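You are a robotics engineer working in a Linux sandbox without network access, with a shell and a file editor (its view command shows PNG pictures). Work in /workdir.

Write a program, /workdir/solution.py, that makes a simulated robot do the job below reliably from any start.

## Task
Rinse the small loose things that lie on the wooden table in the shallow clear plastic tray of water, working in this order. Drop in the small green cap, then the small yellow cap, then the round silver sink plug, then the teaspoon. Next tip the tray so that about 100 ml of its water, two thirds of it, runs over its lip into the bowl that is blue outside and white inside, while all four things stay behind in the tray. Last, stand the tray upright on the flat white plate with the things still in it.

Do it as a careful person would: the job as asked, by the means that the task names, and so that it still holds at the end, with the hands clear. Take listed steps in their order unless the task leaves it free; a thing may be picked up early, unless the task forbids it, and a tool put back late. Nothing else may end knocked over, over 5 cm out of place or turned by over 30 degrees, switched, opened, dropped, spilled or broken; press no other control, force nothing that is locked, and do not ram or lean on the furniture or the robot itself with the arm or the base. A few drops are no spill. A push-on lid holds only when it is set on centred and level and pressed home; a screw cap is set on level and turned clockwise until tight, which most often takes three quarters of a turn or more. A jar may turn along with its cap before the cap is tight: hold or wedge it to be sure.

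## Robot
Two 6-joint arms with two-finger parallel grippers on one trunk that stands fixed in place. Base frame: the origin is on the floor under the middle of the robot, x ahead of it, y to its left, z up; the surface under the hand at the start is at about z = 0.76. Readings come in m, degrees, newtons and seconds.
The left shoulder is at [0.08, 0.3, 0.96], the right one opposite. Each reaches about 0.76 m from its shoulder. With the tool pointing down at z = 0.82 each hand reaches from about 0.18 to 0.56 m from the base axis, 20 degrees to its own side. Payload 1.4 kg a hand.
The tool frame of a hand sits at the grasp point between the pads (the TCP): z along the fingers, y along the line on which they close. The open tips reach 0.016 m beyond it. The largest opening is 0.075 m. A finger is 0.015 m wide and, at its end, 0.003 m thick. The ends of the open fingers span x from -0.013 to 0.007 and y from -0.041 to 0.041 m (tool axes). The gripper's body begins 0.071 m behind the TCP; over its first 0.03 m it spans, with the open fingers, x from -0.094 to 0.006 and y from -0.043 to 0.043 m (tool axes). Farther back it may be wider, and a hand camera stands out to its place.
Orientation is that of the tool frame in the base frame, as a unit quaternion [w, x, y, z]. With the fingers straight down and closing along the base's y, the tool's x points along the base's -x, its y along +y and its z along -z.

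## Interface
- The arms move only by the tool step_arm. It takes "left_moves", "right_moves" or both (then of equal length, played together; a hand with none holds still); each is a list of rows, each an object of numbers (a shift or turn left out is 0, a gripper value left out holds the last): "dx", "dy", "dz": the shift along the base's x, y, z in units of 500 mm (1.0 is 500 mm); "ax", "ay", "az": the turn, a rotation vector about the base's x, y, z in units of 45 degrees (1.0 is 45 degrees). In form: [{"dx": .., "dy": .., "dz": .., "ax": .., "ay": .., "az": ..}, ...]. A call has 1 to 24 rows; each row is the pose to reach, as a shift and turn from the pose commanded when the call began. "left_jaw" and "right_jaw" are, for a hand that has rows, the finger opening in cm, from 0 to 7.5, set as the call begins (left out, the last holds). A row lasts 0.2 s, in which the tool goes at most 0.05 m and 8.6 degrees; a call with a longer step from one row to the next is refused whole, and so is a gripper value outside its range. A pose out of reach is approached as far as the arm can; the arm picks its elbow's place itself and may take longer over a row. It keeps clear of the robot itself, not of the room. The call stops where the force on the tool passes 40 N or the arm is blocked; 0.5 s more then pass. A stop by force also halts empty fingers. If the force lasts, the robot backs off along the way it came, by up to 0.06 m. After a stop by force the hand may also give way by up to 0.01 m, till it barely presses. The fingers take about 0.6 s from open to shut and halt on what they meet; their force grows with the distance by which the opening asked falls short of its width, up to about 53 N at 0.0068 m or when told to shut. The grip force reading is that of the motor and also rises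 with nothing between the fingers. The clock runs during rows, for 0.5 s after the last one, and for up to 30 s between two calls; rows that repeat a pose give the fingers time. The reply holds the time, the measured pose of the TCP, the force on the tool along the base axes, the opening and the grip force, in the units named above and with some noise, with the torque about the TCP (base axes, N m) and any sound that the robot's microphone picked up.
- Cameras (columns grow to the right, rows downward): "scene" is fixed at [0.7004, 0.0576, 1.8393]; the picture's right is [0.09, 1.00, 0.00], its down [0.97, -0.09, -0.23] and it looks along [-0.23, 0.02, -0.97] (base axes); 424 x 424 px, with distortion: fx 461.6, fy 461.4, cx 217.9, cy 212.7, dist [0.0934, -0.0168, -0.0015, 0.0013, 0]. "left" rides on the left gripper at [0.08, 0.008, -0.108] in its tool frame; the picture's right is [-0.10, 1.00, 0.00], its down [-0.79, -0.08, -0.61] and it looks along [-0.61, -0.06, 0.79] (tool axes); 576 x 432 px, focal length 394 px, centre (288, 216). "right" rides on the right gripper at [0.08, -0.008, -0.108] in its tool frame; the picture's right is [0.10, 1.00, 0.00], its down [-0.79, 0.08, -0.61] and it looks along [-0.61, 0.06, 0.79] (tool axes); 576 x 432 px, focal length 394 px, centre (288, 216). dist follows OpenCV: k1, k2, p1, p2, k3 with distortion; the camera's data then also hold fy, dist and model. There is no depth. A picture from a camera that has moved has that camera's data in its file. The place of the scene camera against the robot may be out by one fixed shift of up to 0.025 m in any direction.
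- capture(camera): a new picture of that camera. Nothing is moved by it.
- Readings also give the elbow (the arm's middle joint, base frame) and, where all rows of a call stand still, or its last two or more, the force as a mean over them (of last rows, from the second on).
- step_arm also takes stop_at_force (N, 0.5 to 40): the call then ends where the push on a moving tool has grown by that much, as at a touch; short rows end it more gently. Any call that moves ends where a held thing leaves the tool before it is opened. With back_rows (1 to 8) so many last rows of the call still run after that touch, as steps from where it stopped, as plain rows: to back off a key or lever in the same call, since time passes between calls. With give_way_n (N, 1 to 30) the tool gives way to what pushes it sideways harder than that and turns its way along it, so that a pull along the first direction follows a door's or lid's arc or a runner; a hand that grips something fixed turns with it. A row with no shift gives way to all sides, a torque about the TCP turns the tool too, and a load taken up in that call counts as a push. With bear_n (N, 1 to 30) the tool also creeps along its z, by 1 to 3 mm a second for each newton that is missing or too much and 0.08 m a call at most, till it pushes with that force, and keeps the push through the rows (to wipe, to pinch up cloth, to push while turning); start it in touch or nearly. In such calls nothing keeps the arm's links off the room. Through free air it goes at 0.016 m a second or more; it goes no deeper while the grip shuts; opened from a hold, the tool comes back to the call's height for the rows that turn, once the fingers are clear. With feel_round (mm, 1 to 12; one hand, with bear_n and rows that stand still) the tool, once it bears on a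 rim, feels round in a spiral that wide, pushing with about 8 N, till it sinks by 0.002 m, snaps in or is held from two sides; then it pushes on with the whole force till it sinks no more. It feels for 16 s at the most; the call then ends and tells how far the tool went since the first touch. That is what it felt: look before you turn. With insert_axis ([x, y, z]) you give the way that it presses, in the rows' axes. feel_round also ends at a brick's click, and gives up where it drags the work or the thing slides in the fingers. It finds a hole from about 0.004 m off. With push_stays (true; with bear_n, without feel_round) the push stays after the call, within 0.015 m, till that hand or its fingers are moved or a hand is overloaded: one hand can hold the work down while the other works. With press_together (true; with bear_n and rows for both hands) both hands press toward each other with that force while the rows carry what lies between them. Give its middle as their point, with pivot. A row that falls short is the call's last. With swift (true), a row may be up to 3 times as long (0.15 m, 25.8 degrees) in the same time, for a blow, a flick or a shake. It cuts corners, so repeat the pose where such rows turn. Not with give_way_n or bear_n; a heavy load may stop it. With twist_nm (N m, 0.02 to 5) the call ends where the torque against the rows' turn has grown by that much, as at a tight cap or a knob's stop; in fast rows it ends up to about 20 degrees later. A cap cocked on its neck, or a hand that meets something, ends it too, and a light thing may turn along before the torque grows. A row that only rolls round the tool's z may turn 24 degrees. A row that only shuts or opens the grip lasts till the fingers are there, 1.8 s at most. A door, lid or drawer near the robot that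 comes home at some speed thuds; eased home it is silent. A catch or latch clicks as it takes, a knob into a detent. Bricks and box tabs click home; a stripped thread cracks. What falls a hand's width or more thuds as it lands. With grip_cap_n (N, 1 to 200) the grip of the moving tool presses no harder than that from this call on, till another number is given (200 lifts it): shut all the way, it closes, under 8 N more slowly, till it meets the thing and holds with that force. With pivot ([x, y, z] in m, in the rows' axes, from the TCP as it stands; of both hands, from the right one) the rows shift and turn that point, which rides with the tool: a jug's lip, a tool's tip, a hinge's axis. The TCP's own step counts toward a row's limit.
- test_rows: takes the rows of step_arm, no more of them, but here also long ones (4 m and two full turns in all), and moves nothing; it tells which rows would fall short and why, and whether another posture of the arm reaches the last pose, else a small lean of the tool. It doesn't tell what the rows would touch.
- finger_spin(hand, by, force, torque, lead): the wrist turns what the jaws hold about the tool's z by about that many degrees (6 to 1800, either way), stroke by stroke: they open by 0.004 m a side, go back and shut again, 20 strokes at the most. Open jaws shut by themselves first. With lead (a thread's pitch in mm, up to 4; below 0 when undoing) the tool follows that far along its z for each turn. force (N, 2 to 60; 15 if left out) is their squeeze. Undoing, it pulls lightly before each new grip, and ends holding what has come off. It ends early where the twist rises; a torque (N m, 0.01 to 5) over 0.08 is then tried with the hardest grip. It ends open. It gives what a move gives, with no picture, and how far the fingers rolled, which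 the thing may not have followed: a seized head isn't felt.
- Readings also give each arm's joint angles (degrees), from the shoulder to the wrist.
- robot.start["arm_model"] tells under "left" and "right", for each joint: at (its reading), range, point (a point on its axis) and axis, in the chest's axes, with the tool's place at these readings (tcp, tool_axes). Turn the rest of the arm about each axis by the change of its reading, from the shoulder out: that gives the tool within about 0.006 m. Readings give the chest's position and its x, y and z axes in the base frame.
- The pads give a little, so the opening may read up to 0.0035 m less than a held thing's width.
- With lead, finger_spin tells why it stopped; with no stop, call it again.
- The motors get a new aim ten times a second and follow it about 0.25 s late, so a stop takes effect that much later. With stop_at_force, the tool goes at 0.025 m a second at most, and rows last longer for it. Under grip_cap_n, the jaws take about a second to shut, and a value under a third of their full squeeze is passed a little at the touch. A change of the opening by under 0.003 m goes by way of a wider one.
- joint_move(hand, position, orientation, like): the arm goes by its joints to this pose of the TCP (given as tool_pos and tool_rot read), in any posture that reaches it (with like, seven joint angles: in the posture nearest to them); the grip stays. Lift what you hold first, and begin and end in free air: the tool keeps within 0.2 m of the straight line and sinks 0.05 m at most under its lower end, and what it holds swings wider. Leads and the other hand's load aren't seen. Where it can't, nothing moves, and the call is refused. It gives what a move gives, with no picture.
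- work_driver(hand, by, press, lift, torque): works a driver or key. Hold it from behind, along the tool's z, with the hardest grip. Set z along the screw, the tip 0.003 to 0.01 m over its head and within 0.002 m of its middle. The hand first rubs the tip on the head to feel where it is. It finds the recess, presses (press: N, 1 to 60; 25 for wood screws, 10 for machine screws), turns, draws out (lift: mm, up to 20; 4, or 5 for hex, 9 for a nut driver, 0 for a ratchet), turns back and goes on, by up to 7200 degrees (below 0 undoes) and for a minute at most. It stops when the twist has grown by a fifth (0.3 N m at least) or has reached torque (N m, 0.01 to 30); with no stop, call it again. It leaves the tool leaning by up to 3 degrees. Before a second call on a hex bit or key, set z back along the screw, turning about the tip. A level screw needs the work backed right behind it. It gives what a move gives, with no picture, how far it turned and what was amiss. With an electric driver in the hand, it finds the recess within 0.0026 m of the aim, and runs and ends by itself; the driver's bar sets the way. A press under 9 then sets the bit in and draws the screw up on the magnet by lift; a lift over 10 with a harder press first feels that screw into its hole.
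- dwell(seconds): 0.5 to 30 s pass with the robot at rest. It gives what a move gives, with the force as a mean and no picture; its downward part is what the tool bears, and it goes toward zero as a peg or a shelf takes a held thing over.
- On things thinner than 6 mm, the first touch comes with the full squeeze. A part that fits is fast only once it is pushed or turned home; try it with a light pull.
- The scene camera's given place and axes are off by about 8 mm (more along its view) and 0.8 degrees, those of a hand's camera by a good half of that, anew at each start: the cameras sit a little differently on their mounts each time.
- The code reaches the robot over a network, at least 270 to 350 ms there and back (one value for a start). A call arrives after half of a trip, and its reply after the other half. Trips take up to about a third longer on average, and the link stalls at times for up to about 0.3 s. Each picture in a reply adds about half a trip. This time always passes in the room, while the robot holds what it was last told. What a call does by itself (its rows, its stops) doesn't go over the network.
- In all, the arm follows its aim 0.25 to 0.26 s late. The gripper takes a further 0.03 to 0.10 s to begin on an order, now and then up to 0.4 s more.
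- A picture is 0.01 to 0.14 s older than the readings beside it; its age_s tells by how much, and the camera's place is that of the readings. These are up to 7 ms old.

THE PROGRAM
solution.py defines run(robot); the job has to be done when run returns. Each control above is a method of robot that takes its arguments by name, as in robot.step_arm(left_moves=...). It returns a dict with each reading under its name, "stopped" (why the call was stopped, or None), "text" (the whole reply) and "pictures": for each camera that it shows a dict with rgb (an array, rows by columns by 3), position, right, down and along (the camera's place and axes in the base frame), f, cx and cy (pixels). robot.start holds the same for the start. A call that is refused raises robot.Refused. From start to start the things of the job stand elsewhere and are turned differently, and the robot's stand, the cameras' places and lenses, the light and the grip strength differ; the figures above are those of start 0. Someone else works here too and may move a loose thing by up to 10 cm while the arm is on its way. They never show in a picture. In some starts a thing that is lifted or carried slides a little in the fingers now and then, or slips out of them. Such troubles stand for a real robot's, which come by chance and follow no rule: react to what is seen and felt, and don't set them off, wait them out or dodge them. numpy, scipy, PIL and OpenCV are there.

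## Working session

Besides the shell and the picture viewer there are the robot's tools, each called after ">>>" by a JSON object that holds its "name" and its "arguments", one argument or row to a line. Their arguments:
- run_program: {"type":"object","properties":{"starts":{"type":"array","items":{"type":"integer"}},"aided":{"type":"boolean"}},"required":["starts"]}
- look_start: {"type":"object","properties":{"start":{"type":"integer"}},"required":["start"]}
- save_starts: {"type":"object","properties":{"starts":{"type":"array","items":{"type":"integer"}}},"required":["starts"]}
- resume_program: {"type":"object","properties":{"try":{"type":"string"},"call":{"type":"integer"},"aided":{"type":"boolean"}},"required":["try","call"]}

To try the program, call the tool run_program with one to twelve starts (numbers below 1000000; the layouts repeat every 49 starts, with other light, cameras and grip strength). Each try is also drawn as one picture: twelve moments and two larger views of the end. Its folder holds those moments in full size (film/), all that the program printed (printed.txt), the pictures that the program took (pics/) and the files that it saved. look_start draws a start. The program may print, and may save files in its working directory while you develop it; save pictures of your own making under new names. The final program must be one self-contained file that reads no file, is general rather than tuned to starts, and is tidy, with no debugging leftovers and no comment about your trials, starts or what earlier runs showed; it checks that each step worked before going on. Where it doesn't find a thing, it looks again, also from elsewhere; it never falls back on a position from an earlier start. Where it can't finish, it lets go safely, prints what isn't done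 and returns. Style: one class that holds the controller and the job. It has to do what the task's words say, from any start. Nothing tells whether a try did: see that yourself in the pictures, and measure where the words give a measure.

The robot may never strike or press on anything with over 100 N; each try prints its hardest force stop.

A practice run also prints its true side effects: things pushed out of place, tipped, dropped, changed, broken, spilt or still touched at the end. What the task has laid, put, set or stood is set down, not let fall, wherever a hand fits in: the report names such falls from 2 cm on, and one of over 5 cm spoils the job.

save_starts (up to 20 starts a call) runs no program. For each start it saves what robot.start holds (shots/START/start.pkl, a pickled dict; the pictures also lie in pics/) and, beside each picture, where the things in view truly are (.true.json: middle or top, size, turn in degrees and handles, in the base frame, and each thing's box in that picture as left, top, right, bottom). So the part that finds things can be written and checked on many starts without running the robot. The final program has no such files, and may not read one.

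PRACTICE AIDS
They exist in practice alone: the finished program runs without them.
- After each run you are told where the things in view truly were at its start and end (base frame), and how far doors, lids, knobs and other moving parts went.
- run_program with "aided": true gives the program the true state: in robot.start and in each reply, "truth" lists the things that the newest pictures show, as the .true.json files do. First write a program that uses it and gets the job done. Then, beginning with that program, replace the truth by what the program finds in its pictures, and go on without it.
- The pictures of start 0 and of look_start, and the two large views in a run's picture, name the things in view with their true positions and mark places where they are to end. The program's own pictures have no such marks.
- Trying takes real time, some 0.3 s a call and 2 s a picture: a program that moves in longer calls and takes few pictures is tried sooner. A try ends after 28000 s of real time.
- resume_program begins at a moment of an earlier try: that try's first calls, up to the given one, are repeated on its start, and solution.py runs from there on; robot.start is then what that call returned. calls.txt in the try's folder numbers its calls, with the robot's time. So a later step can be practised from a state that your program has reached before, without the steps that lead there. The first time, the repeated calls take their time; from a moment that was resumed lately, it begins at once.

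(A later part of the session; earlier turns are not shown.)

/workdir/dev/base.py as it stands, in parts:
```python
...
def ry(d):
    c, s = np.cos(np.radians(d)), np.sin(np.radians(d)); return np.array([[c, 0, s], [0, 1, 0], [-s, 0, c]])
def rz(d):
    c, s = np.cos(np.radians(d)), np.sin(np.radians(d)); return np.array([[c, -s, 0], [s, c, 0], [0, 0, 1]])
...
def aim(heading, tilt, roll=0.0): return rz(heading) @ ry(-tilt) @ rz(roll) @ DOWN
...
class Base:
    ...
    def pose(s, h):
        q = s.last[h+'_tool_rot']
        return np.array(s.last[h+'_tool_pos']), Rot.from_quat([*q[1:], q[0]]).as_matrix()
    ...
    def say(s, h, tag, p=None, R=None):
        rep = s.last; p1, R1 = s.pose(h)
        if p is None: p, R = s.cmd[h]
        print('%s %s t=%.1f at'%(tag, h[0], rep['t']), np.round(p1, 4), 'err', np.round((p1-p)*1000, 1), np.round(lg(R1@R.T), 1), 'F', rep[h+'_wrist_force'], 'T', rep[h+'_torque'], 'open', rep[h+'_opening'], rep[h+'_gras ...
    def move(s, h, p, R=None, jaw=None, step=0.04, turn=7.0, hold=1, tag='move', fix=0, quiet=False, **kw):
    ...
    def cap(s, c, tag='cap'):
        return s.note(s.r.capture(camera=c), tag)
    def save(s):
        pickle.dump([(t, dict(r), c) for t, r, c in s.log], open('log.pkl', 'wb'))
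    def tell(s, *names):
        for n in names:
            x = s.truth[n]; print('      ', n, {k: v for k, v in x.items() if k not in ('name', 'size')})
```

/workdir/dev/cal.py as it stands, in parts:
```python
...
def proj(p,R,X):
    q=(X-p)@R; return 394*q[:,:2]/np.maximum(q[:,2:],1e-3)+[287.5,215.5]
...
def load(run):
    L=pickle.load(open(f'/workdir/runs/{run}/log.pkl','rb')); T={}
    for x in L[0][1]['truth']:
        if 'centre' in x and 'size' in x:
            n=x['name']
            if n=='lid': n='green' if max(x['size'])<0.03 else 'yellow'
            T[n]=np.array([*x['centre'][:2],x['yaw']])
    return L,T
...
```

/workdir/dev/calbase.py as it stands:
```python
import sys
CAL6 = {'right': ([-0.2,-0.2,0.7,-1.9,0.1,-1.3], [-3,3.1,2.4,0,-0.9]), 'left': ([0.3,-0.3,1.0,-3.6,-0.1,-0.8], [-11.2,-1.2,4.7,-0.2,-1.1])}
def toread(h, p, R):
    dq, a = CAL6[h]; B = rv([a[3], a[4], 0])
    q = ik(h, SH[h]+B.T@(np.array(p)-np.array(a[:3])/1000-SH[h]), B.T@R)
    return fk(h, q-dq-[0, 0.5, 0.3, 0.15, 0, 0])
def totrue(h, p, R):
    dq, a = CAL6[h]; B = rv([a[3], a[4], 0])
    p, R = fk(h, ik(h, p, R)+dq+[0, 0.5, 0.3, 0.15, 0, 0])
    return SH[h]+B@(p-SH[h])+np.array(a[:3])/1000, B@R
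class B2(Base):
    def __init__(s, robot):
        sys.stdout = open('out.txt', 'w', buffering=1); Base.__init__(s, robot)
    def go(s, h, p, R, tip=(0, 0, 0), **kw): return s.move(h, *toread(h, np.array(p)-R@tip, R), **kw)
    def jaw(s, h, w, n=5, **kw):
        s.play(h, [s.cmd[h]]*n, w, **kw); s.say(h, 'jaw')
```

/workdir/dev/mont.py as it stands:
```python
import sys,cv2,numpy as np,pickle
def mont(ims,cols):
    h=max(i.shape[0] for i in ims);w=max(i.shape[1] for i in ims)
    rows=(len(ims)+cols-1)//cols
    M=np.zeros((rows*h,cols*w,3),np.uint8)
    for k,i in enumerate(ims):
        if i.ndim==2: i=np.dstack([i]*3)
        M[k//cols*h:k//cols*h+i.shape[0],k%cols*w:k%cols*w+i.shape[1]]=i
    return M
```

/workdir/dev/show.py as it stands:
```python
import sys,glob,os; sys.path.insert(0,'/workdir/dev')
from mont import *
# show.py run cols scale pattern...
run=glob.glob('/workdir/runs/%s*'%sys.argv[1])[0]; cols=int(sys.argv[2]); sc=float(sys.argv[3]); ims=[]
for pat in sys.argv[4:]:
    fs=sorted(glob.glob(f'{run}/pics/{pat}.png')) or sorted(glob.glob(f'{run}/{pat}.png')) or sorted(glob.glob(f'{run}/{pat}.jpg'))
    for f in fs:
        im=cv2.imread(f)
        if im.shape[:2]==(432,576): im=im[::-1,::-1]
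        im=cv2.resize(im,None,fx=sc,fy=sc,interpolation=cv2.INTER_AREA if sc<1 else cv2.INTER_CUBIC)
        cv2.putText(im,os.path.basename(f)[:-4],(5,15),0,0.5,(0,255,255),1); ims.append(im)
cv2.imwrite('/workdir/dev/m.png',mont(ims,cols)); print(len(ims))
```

View /workdir/dev/m.png

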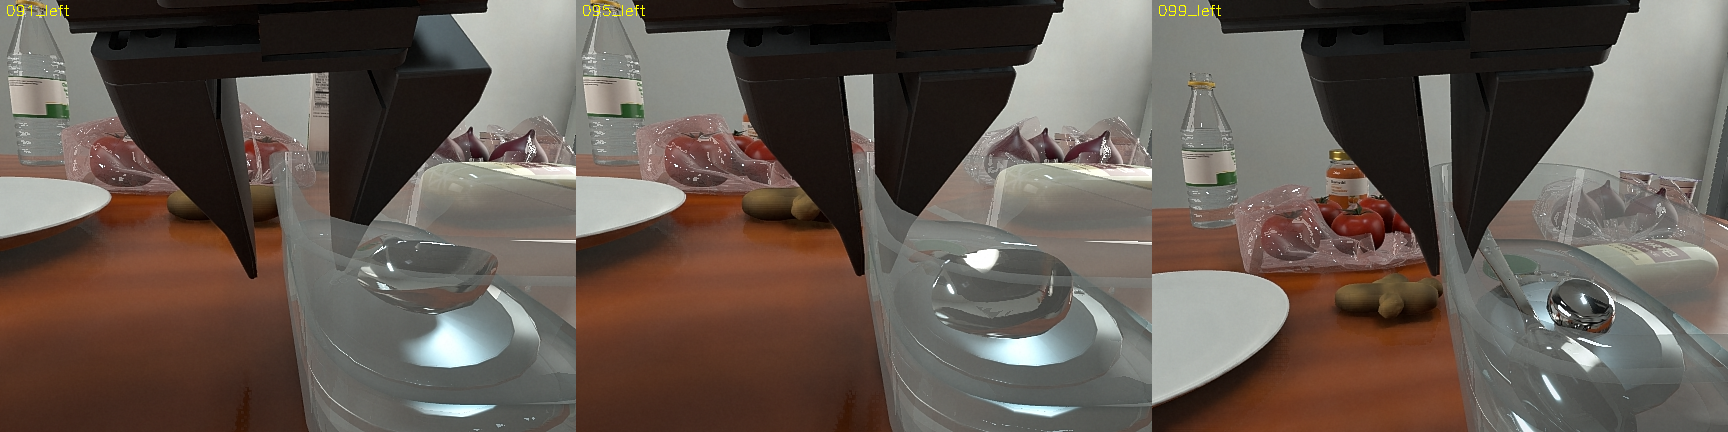

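```bash
cd /workdir; grep -n "" runs/007_start6/out.txt | grep -A3 "jaw" | grep "t=" | cut -c1-30 | tail -9; sed -n 42,48p runs/007_start6/calls.txt; cat > dev/exp6.py <<'E'
def run(robot):
    b = B2(robot); h = 'left'; TIP = np.array([0.002, 0, 0.012]); up = np.array([0, 0, 1.]); ALL = ('food box', 'plug'); t0 = time.time()
    try:
        b.go('right', [0.42, -0.15, 0.92], aim(20, 25), jaw=0.075)
        b.go('right', [0.36, -0.18, 0.95], aim(55, 20))
        tray = np.array([0.534, 0.010, 0.76]); ty = -12
        bowl = np.array([0.476, 0.233])
        G = ry(-14)@aim(-90, 28); g = np.array([-0.072, 0.0, 0.038])
        S = [np.zeros(3), np.eye(3), False]
        def hold(p, R, **kw):
            pr, Rr = toread(h, p+R@g-R@G@TIP, R@G)
            b.move(h, pr+S[0], S[1]@Rr, quiet=True, **kw); b.say(h, 'hold %d'%(time.time()-t0), pr, Rr)
            if S[2]: S[:2] = b.cmd[h][0]-b.pose(h)[0], b.cmd[h][1]@b.pose(h)[1].T
            b.tell(*ALL)
        R = rz(ty)
        hold(tray+0.07*up, R, jaw=0.028); b.cap(h)
        hold(tray, R, step=0.01, fix=2); b.cap(h)
        b.jaw(h, 0.012, n=3); b.jaw(h, 0.0, grip_cap_n=200); b.cap(h)
        S[2] = True; hold(tray+0.04*up, R, step=0.005); hold(tray+0.04*up, R, step=0.005, turn=1.5); b.cap(h)
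        hold(tray+[0, 0, 0.095], R, step=0.01)
        yaw = 75; lip = np.array([0.081, 0, 0.061])
        def at(a, z):
            R = rz(yaw)@ry(a); return np.array([*bowl[:2], z])+rz(yaw)@[0.0, 0, 0]-R@lip, R
        hold(np.array([0.49, 0.08, 0.855]), rz(30), step=0.015, turn=4)
        hold(*at(0, 0.916), step=0.015, turn=4); b.cap(h)
        for a, z in ((15, 0.90), (30, 0.885), (40, 0.88), (48, 0.878), (54, 0.878)):
            hold(*at(a, z), step=0.01, turn=0.8 if a > 30 else 2, hold=8 if a > 30 else 1)
            if a > 29: b.cap(h); b.cap('right')
        b.cap('scene')
        hold(*at(30, 0.895), step=0.01, turn=2); hold(*at(0, 0.92), step=0.01, turn=3)
        hold(np.array([0.55, 0.1, 0.855]), rz(40), step=0.015, turn=4); b.cap('scene'); b.cap(h)
    finally:
        b.save()
E
cat dev/base.py dev/calbase.py dev/exp6.py > solution.py; python3 dev/dry.py 007_start6 2>&1 | uniq | cut -c1-120| awk 'NR%4==1' | head -30
```

```text
41:move r t=65.1 at [0.5303 0.
48:jaw r t=76.5 at [ 0.5138 -0
50:move r t=78.9 at [ 0.5091 -
58:jaw r t=88.0 at [0.5012 0.0
60:move r t=90.0 at [0.4988 0.
68:jaw r t=103.8 at [ 0.6005 -
70:move r t=106.0 at [ 0.5938 
79:jaw r t=117.4 at [0.5363 0.
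81:move r t=119.2 at [0.5338 0
42 88.0 s step_arm
43 90.0 s step_arm
44 93.0 s step_arm
45 95.6 s step_arm
46 96.8 s step_arm
47 98.7 s step_arm
48 99.9 s step_arm
```

>>> {"name": "resume_program", "arguments": {
  "try": "007_start6",
  "call": 43,
  "aided": true
}}

```text
start 6: the program ran to its end; ended at 162 s after 38 calls; force stops 0; side effects: food box is still touched; picture: runs/010_start6/film.png
truly, at the start (base frame, m): lid middle [0.57, -0.11, 0.765], turned -180.0 degrees; food box top [0.535, 0.011, 0.764], turned -11.0 degrees; lid middle [0.47, -0.11, 0.766], turned -180.0 degrees; plug middle [0.518, -0.288, 0.773], turned -53.0 degrees; teaspoon middle [0.628, -0.172, 0.767], turned -90.0 degrees; food box middle [0.535, 0.011, 0.79], turned -11.0 degrees; cereal bowl middle [0.476, 0.233, 0.794], turned 171.0 degrees; side plate middle [0.68, 0.23, 0.77], turned -180.0 degrees; rice cake pack middle [0.7, -0.2, 0.784], turned -175.0 degrees; film tail middle [0.69, -0.088, 0.771], turned to -0.0 degrees (shut 0.0, open -110.0); cucumber middle [0.67, 0.555, 0.783], turned -88.0 degrees; carrot middle [0.72, -0.47, 0.778], turned -80.0 degrees; ginger root middle [0.71, 0.05, 0.774], turned -110.0 degrees
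truly, at the end (base frame, m): food box top [0.545, 0.101, 0.866], turned 41.0 degrees; lid middle [0.562, 0.123, 0.874], turned -152.0 degrees; plug middle [0.571, 0.125, 0.895], turned -9.0 degrees; teaspoon middle [0.603, -0.099, 0.767], turned -90.0 degrees; food box middle [0.544, 0.1, 0.892], turned 41.0 degrees; cereal bowl middle [0.476, 0.233, 0.794], turned 171.0 degrees; side plate middle [0.68, 0.23, 0.77], turned -180.0 degrees; ginger root middle [0.71, 0.05, 0.774], turned -110.0 degrees; film tail middle [0.69, -0.088, 0.771], turned to -0.0 degrees (shut 0.0, open -110.0); rice cake pack middle [0.7, -0.2, 0.784], turned -175.0 degrees; tomato middle [0.872, 0.066, 0.786], turned -34.0 degrees; tomato middle [0.866, 0.144, 0.785], turned -79.0 degrees; tomato middle [0.884, -0.011, 0.785], turned 17.0 degrees; pink plastic bag middle [0.915, 0.07, 0.78]
truly, parts that move: film tail turns from 0 (shut) to -110 (open) degrees: -0 at the start, -0 to -0 on the way, -0 at the end
```

```bash
cd /workdir; cat runs/010*/out.txt | tail -n +3 | grep -v "^ *plug" | sed -e "s/'//g; s/, handles.*//; s/  */ /g; s/, foot_top_z.*//; s/centre: //; s/at \[[^]]*\] //" | cut -c1-170; python3 dev/show.py 010 5 0.6 '*_left' '*_right' '1*_scene' '09*_scene'
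```

```text
hold 8 l t=96.9 err [ 0.4 0.5 -7. ] [ 0.7 0.7 -0.1] F [5.8, -2.1, -0.9] T [0.02, -0.03, 0.06] open 0.0283 0.0
 food box {[0.534, 0.01, 0.79], yaw: -12.0, tilt: 0
hold 18 l t=102.6 err [-1.1 0. -1.9] [-0.1 0.2 -0.3] F [1.9, -0.9, 0.8] T [0.05, -0.03, -0.01] open 0.0283 0.0
 food box {[0.534, 0.01, 0.79], yaw: -12.0, tilt: 0
jaw l t=104.7 err [ 3.4 -1.6 1.5] [-0. -0.4 -0.9] F [0.3, -0.5, 0.0] T [0.03, -0.01, -0.03] open 0.0122 0.1
jaw l t=106.8 err [ 2.9 -2. 1.4] [-0.2 -0.3 -0.6] F [-0.1, 0.0, 0.7] T [0.12, 0.04, -0.06] open 0.0064 49.9
hold 46 l t=110.5 err [-16.2 7.9 -26.6] [2.3 4.9 0. ] F [1.3, 0.3, -5.0] T [0.02, 0.19, -0.01] open 0.0062 50.5
 food box {[0.518, 0.021, 0.802], yaw: -11.0, tilt: 3
hold 56 l t=113.2 err [-0.8 1. -2.3] [0.5 0.6 0.1] F [-0.6, 0.3, -5.3] T [0.02, 0.19, 0.0] open 0.0062 50.3
 food box {[0.534, 0.014, 0.832], yaw: -11.0, tilt: 2
hold 68 l t=116.1 err [ 4.7 -2. 1.2] [-0.2 -0.6 -0.2] F [4.2, -2.9, -3.7] T [0.03, 0.23, -0.01] open 0.0062 49.5
 food box {[0.539, 0.011, 0.893], yaw: -11.0, tilt: 4
hold 83 l t=119.8 err [ 1.8 -3.5 5.6] [-1.2 -0.2 -0.8] F [0.1, 1.5, -3.9] T [-0.13, 0.16, -0.08] open 0.0062 50.0
 food box {[0.492, 0.077, 0.898], yaw: 30.0, tilt: 3
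hold 98 l t=123.6 err [ 1.3 -7.9 10.9] [-2.4 -2.2 -0.4] F [-2.6, 2.0, -2.3] T [-0.22, 0.06, -0.06] open 0.0062 49.9
 food box {[0.454, 0.144, 0.902], yaw: 76.0, tilt: 3
hold 111 l t=126.9 err [ 3.2 1.4 -6.8] [1.2 0.1 0.7] F [3.9, -2.3, -2.3] T [-0.21, 0.03, 0.02] open 0.0062 49.9
 food box {[0.454, 0.153, 0.893], yaw: 77.0, tilt: 11
hold 143 l t=130.0 err [ 0.1 2.4 -0.4] [0.6 0.4 0.4] F [4.2, -2.0, -2.7] T [-0.14, 0.04, 0.03] open 0.0062 49.8
 food box {[0.453, 0.158, 0.906], yaw: 77.0, tilt: 26
hold 264 l t=137.6 err [-1.1 1.4 0.8] [-0.1 0.2 -0. ] F [2.3, -0.3, -2.7] T [-0.16, 0.07, -0.03] open 0.0062 49.6
 food box {[0.454, 0.163, 0.915], yaw: 77.0, tilt: 36
hold 349 l t=143.5 err [1.2 0.2 1.5] [ 0.2 -0.6 0.2] F [-2.6, 0.2, -3.5] T [-0.07, 0.02, 0.07] open 0.0062 50.0
 food box {[0.459, 0.168, 0.924], yaw: 76.0, tilt: 44
hold 408 l t=148.9 err [ 1.3 -0.5 5.5] [ 0.1 -1.3 -0.1] F [-2.5, -1.5, -3.1] T [-0.05, 0.07, 0.05] open 0.006 50.5
 food box {[0.461, 0.173, 0.935], yaw: 76.0, tilt: 49
hold 462 l t=154.3 err [-0.5 0. 3.5] [-1.1 0.2 -0.4] F [-4.6, 2.0, -2.9] T [-0.11, 0.07, -0.02] open 0.006 49.9
 food box {[0.454, 0.157, 0.919], yaw: 76.0, tilt: 27
hold 493 l t=158.0 err [-0.5 -1.6 -0.7] [-0.8 0.5 -0.1] F [-4.9, 4.2, -2.7] T [-0.22, 0.07, -0.05] open 0.006 49.5
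 food box {[0.453, 0.153, 0.896], yaw: 76.0, tilt: 3
hold 506 l t=161.2 err [-3.9 0.2 -0.8] [1. 0.6 0.4] F [-4.4, 2.6, -2.1] T [-0.08, 0.08, 0.03] open 0.006 49.8
 food box {[0.544, 0.1, 0.892], yaw: 41.0, tilt: 4
16
```

View /workdir/dev/m.png

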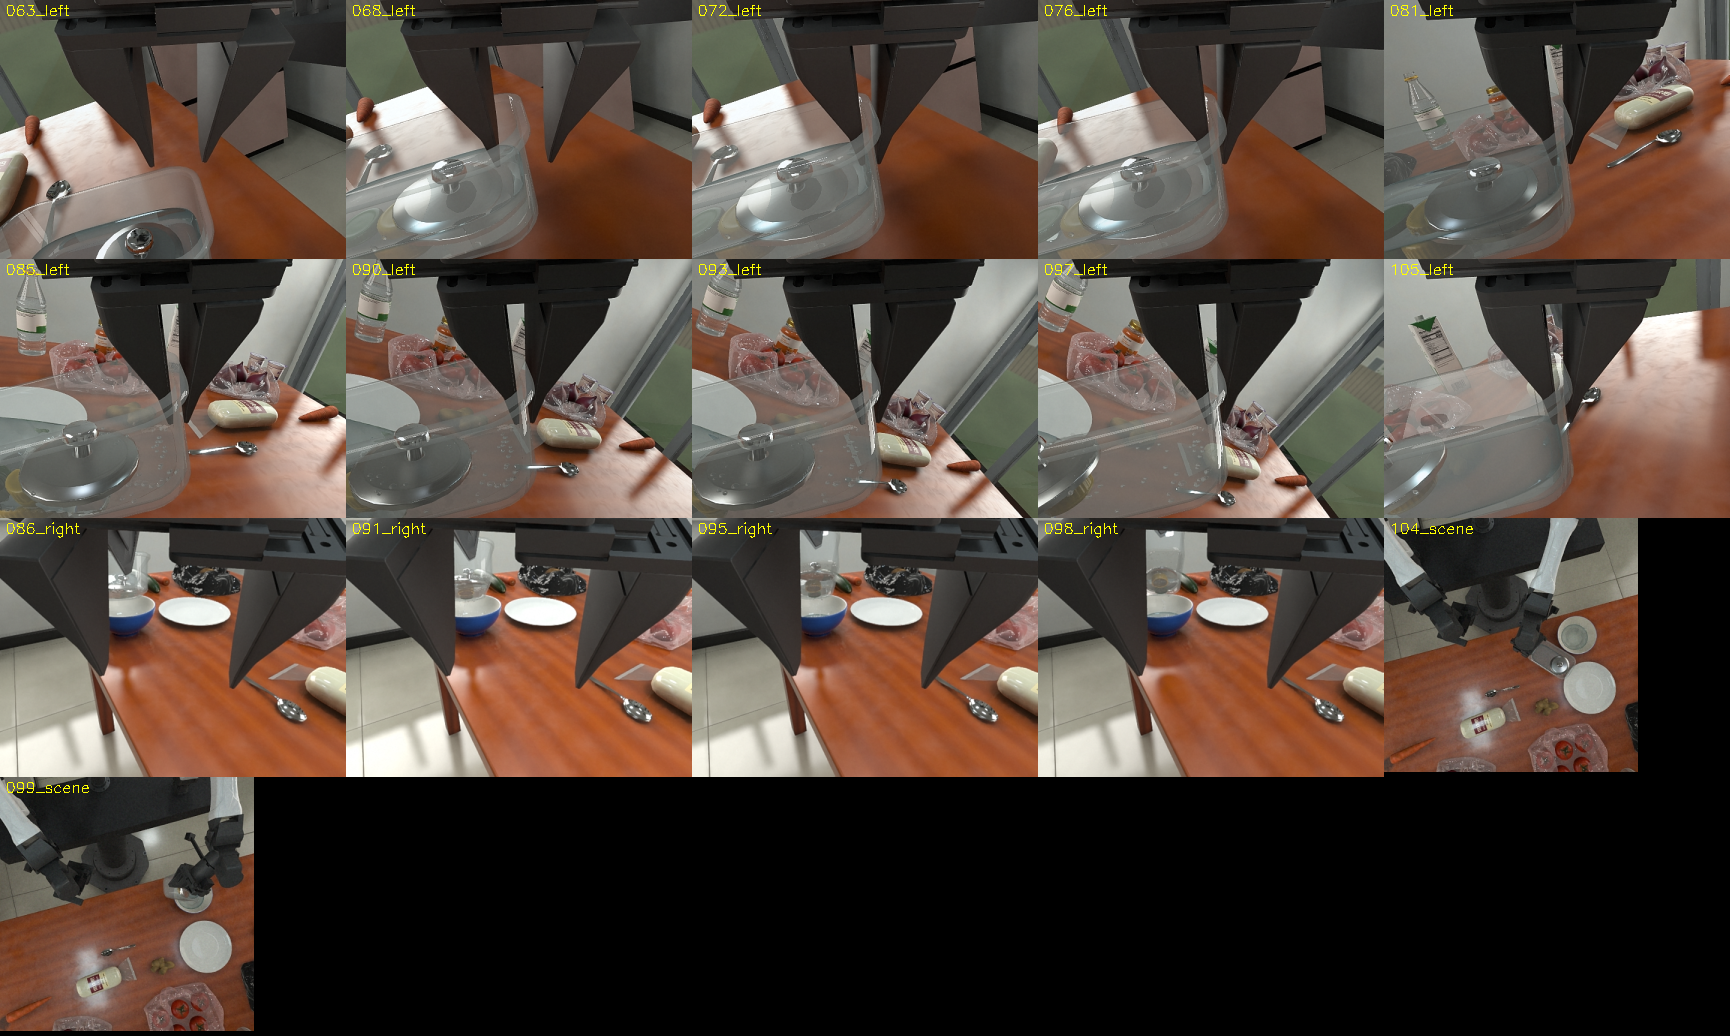

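```bash
cd /workdir; cat > dev/gripshape.py <<'E'
import sys; sys.path.insert(0,'/workdir/dev')
from base import *; from camerr import proj; from mont import mont
L=pickle.load(open('runs/007_start6/log.pkl','rb')); ims=[]
k=0
for i,(t,r,c) in enumerate(L[:7]):
    if t=='cap':
        m=L[i-1][1]; q=m['right_tool_rot']; R=Rot.from_quat([*q[1:],q[0]]).as_matrix(); p=np.array(m['right_tool_pos'])
        A,Z=np.meshgrid(np.arange(-0.12,0.12,0.0005),np.arange(-0.30,0.04,0.0005))
        P=np.stack([np.full_like(A,-0.03),A,Z],-1) if k==0 else np.stack([A,0*A,Z],-1); k+=1
        uv=proj(r['pictures']['scene'],p+P.reshape(-1,3)@R.T).reshape(*A.shape,2).astype(np.float32)
        im=cv2.remap(r['pictures']['scene']['rgb'][...,::-1].copy(),uv[...,0],uv[...,1],cv2.INTER_CUBIC); im=(255*(im/255)**0.6).astype(np.uint8)
        im[::40,::4]=(0,255,255); im[::4,::40]=(0,255,255); im[600,:]=(0,0,255); im[:,240]=(0,0,255); ims.append(im)
im=cv2.imread('runs/010_start6/pics/104_scene.png')[150:290,250:370]; ims.append(cv2.resize(im,None,fx=4,fy=4,interpolation=cv2.INTER_CUBIC))
cv2.imwrite('dev/m.png',mont(ims,3))
E
python3 dev/gripshape.py
```

```text
(no output)
```

View /workdir/dev/m.png

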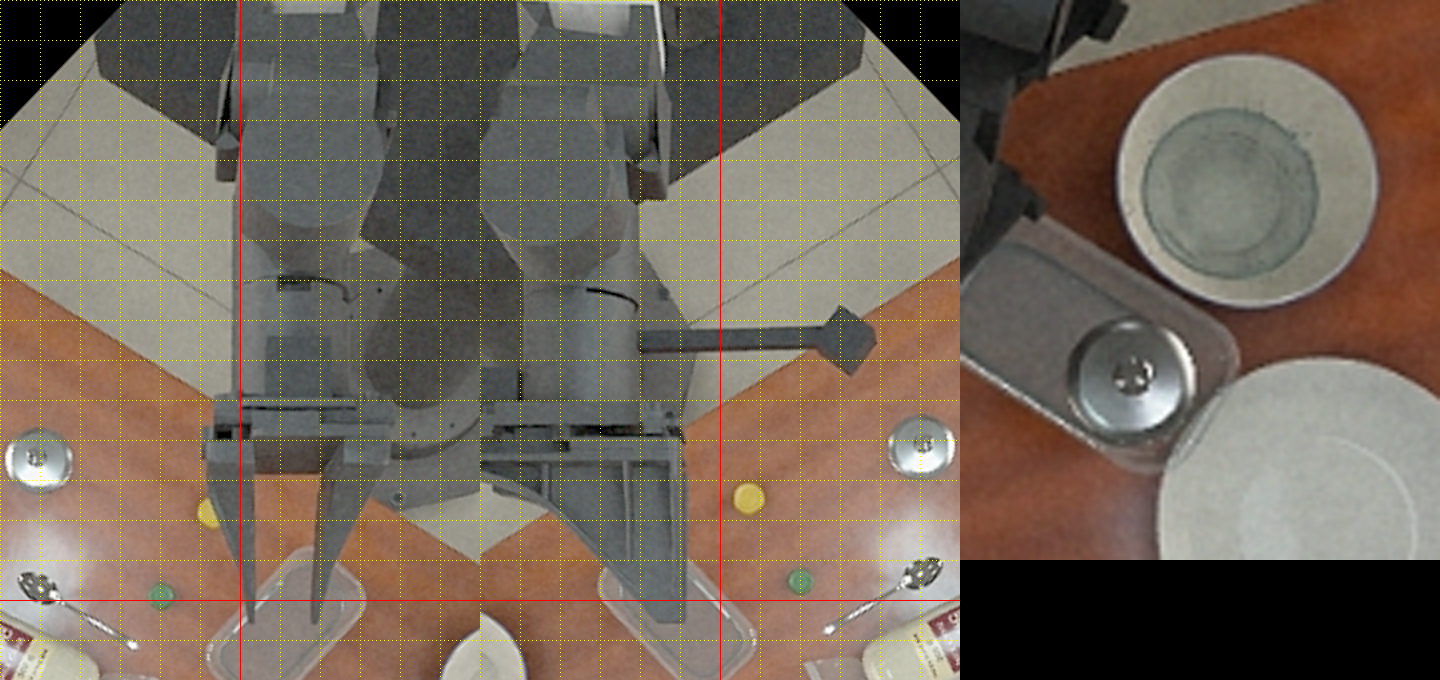

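```bash
cd /workdir; ls; ls dev runs; cat dev/base.py; cat dev/calbase.py
```

```text
dev
pics
runs
shots
solution.py
start0
dev:
base.py
cal.pkl
cal.py
cal2.py
calbase.py
camerr.py
dry.py
exp1.py
exp2.py
exp3.py
exp4.py
exp5.py
exp6.py
gripshape.py
kin.py
m.png
mont.py
ortho.py
show.py
truth.py

runs:
003_start0
004_start0
004_start17
004_start30
004_start6
005_start6
006_start6
007_start6
008_start6
009_start6
010_start6
import pickle, time
import numpy as np, cv2
from scipy.spatial.transform import Rotation as Rot

DOWN = np.diag([-1.0, 1.0, -1.0])
def rx(d):
    c, s = np.cos(np.radians(d)), np.sin(np.radians(d)); return np.array([[1, 0, 0], [0, c, -s], [0, s, c]])
def ry(d):
    c, s = np.cos(np.radians(d)), np.sin(np.radians(d)); return np.array([[c, 0, s], [0, 1, 0], [-s, 0, c]])
def rz(d):
    c, s = np.cos(np.radians(d)), np.sin(np.radians(d)); return np.array([[c, -s, 0], [s, c, 0], [0, 0, 1]])
def rv(w): return Rot.from_rotvec(w, degrees=True).as_matrix()
def lg(R): return Rot.from_matrix(R).as_rotvec(degrees=True)
def aim(heading, tilt, roll=0.0): return rz(heading) @ ry(-tilt) @ rz(roll) @ DOWN
SH = {'left': np.array([0.06, 0.3, 0.96]), 'right': np.array([0.06, -0.3, 0.96])}
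def radial(h, p): return np.degrees(np.arctan2(p[1]-SH[h][1], p[0]-SH[h][0]))
def fk(h, q):
    R = rz(q[0]); p = SH[h]+R@[0.02, 0, 0]
    R = R@ry(q[1]); p = p+R@[0, 0, 0.264]
    R = R@ry(q[2]); p = p+R@[-0.06, 0, 0.245]
    R = R@ry(q[3]); p = p+R@[0, 0, 0.074]
    R = R@rx(q[4])@rz(q[5])
    return p+R@[0.044, 0, 0.1662], R
def ik(h, p, R):
    w = np.array(p)-R@[0.044, 0, 0.1662]-SH[h]
    q1 = np.degrees(np.arctan2(w[1], w[0])); M = rz(-q1)@R
    q5 = np.degrees(np.arcsin(-M[1, 2])); pitch = np.degrees(np.arctan2(M[0, 2], M[2, 2])) % 360
    q6 = np.degrees(np.arctan2(M[1, 0], M[1, 1]))
    r = np.hypot(w[0], w[1])-0.02-0.074*np.sin(np.radians(pitch)); z = w[2]-0.074*np.cos(np.radians(pitch))
    a, b = 0.264, np.hypot(0.06, 0.245); c = (r*r+z*z-a*a-b*b)/(2*a*b)
    if abs(c) > 1: return None
    e = np.arccos(c); q2 = np.degrees(np.arctan2(r, z)-np.arctan2(b*np.sin(e), a+b*np.cos(e))); q3 = np.degrees(e)+13.76
    return np.array([q1, q2, q3, pitch-q2-q3, q5, q6])
def ok(h, p, R):
    q = ik(h, p, R)
    return q is not None and q[2] > 28 and abs(q[3]) < 84 and abs(q[4]) < 84 and abs(q[5]) < 114

class Base:
    def __init__(s, robot):
        s.r = robot; s.last = robot.start; s.log = [('start', robot.start, None)]
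        s.truth = {}
        s.note(robot.start)
        s.cmd = {h: s.pose(h) for h in SH}
    def note(s, rep, tag=None):
        if 'left_tool_pos' in rep: s.last = rep
        if tag: s.log.append((tag, rep, dict(s.cmd)))
        for x in rep.get('truth') or []:
            if 'centre' in x and 'size' in x:
                n = x['name']
                if n == 'lid': n = 'green' if max(x['size']) < 0.03 else 'yellow'
                s.truth[n] = x
        return rep
    def pose(s, h):
        q = s.last[h+'_tool_rot']
        return np.array(s.last[h+'_tool_pos']), Rot.from_quat([*q[1:], q[0]]).as_matrix()
    def play(s, h, poses, jaw=None, tag='move', **kw):
        while poses:
            part, poses = poses[:24], poses[24:]
            p0, R0 = s.cmd[h]
            rows = [dict(zip(('dx','dy','dz','ax','ay','az'), map(float, [*((p-p0)/0.5), *(lg(R@R0.T)/45)]))) for p, R in part]
            a = {h+'_moves': rows, **kw}
            if jaw is not None: a[h+'_jaw'] = jaw*100
            rep = s.r.step_arm(**a); s.cmd[h] = part[-1]; s.note(rep, tag)
            extra = [l for l in rep['text'].split('\n') if not l.startswith(('left', 'right', 'chest', 't:'))]
            if extra: print('   !!', extra)
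            if rep['stopped']: print('stopped', rep['stopped']); s.cmd[h] = s.pose(h); break
        return rep
    def say(s, h, tag, p=None, R=None):
        rep = s.last; p1, R1 = s.pose(h)
        if p is None: p, R = s.cmd[h]
        print('%s %s t=%.1f at'%(tag, h[0], rep['t']), np.round(p1, 4), 'err', np.round((p1-p)*1000, 1), np.round(lg(R1@R.T), 1), 'F', rep[h+'_wrist_force'], 'T', rep[h+'_torque'], 'open', rep[h+'_opening'], rep[h+'_grasp_force'])
    def move(s, h, p, R=None, jaw=None, step=0.04, turn=7.0, hold=1, tag='move', fix=0, quiet=False, **kw):
        p0, R0 = s.cmd[h]; p = np.array(p, float)
        if R is None: R = R0
        d = p-p0; w = lg(R@R0.T)
        n = int(max(1, np.ceil(1.2*np.linalg.norm(d)/step), np.ceil(1.2*np.linalg.norm(w)/turn)))
        u = np.arange(1, n+1)/n; fr = list(0.5*u+0.5*(3*u*u-2*u**3))+[1.0]*hold
        rep = s.play(h, [(p0+d*f, rv(w*f)@R0) for f in fr], jaw, tag, **kw)
        if not quiet: s.say(h, tag, p, R)
        for i in range(fix):
            if rep['stopped']: break
            p1, R1 = s.pose(h); pc, Rc = s.cmd[h]
            rep = s.play(h, [(pc+p-p1, R@R1.T@Rc)]*2, None, tag)
            if not quiet and i == fix-1: s.say(h, '  fix', p, R)
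        return rep
    def by(s, h, d, **kw): return s.move(h, s.cmd[h][0]+d, **kw)
    def cap(s, c, tag='cap'):
        return s.note(s.r.capture(camera=c), tag)
    def save(s):
        pickle.dump([(t, dict(r), c) for t, r, c in s.log], open('log.pkl', 'wb'))
    def tell(s, *names):
        for n in names:
            x = s.truth[n]; print('      ', n, {k: v for k, v in x.items() if k not in ('name', 'size')})
import sys
CAL6 = {'right': ([-0.2,-0.2,0.7,-1.9,0.1,-1.3], [-3,3.1,2.4,0,-0.9]), 'left': ([0.3,-0.3,1.0,-3.6,-0.1,-0.8], [-11.2,-1.2,4.7,-0.2,-1.1])}
def toread(h, p, R):
    dq, a = CAL6[h]; B = rv([a[3], a[4], 0])
    q = ik(h, SH[h]+B.T@(np.array(p)-np.array(a[:3])/1000-SH[h]), B.T@R)
    return fk(h, q-dq-[0, 0.5, 0.3, 0.15, 0, 0])
def totrue(h, p, R):
    dq, a = CAL6[h]; B = rv([a[3], a[4], 0])
    p, R = fk(h, ik(h, p, R)+dq+[0, 0.5, 0.3, 0.15, 0, 0])
    return SH[h]+B@(p-SH[h])+np.array(a[:3])/1000, B@R
class B2(Base):
    def __init__(s, robot):
        sys.stdout = open('out.txt', 'w', buffering=1); Base.__init__(s, robot)
    def go(s, h, p, R, tip=(0, 0, 0), **kw): return s.move(h, *toread(h, np.array(p)-R@tip, R), **kw)
    def jaw(s, h, w, n=5, **kw):
        s.play(h, [s.cmd[h]]*n, w, **kw); s.say(h, 'jaw')
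```

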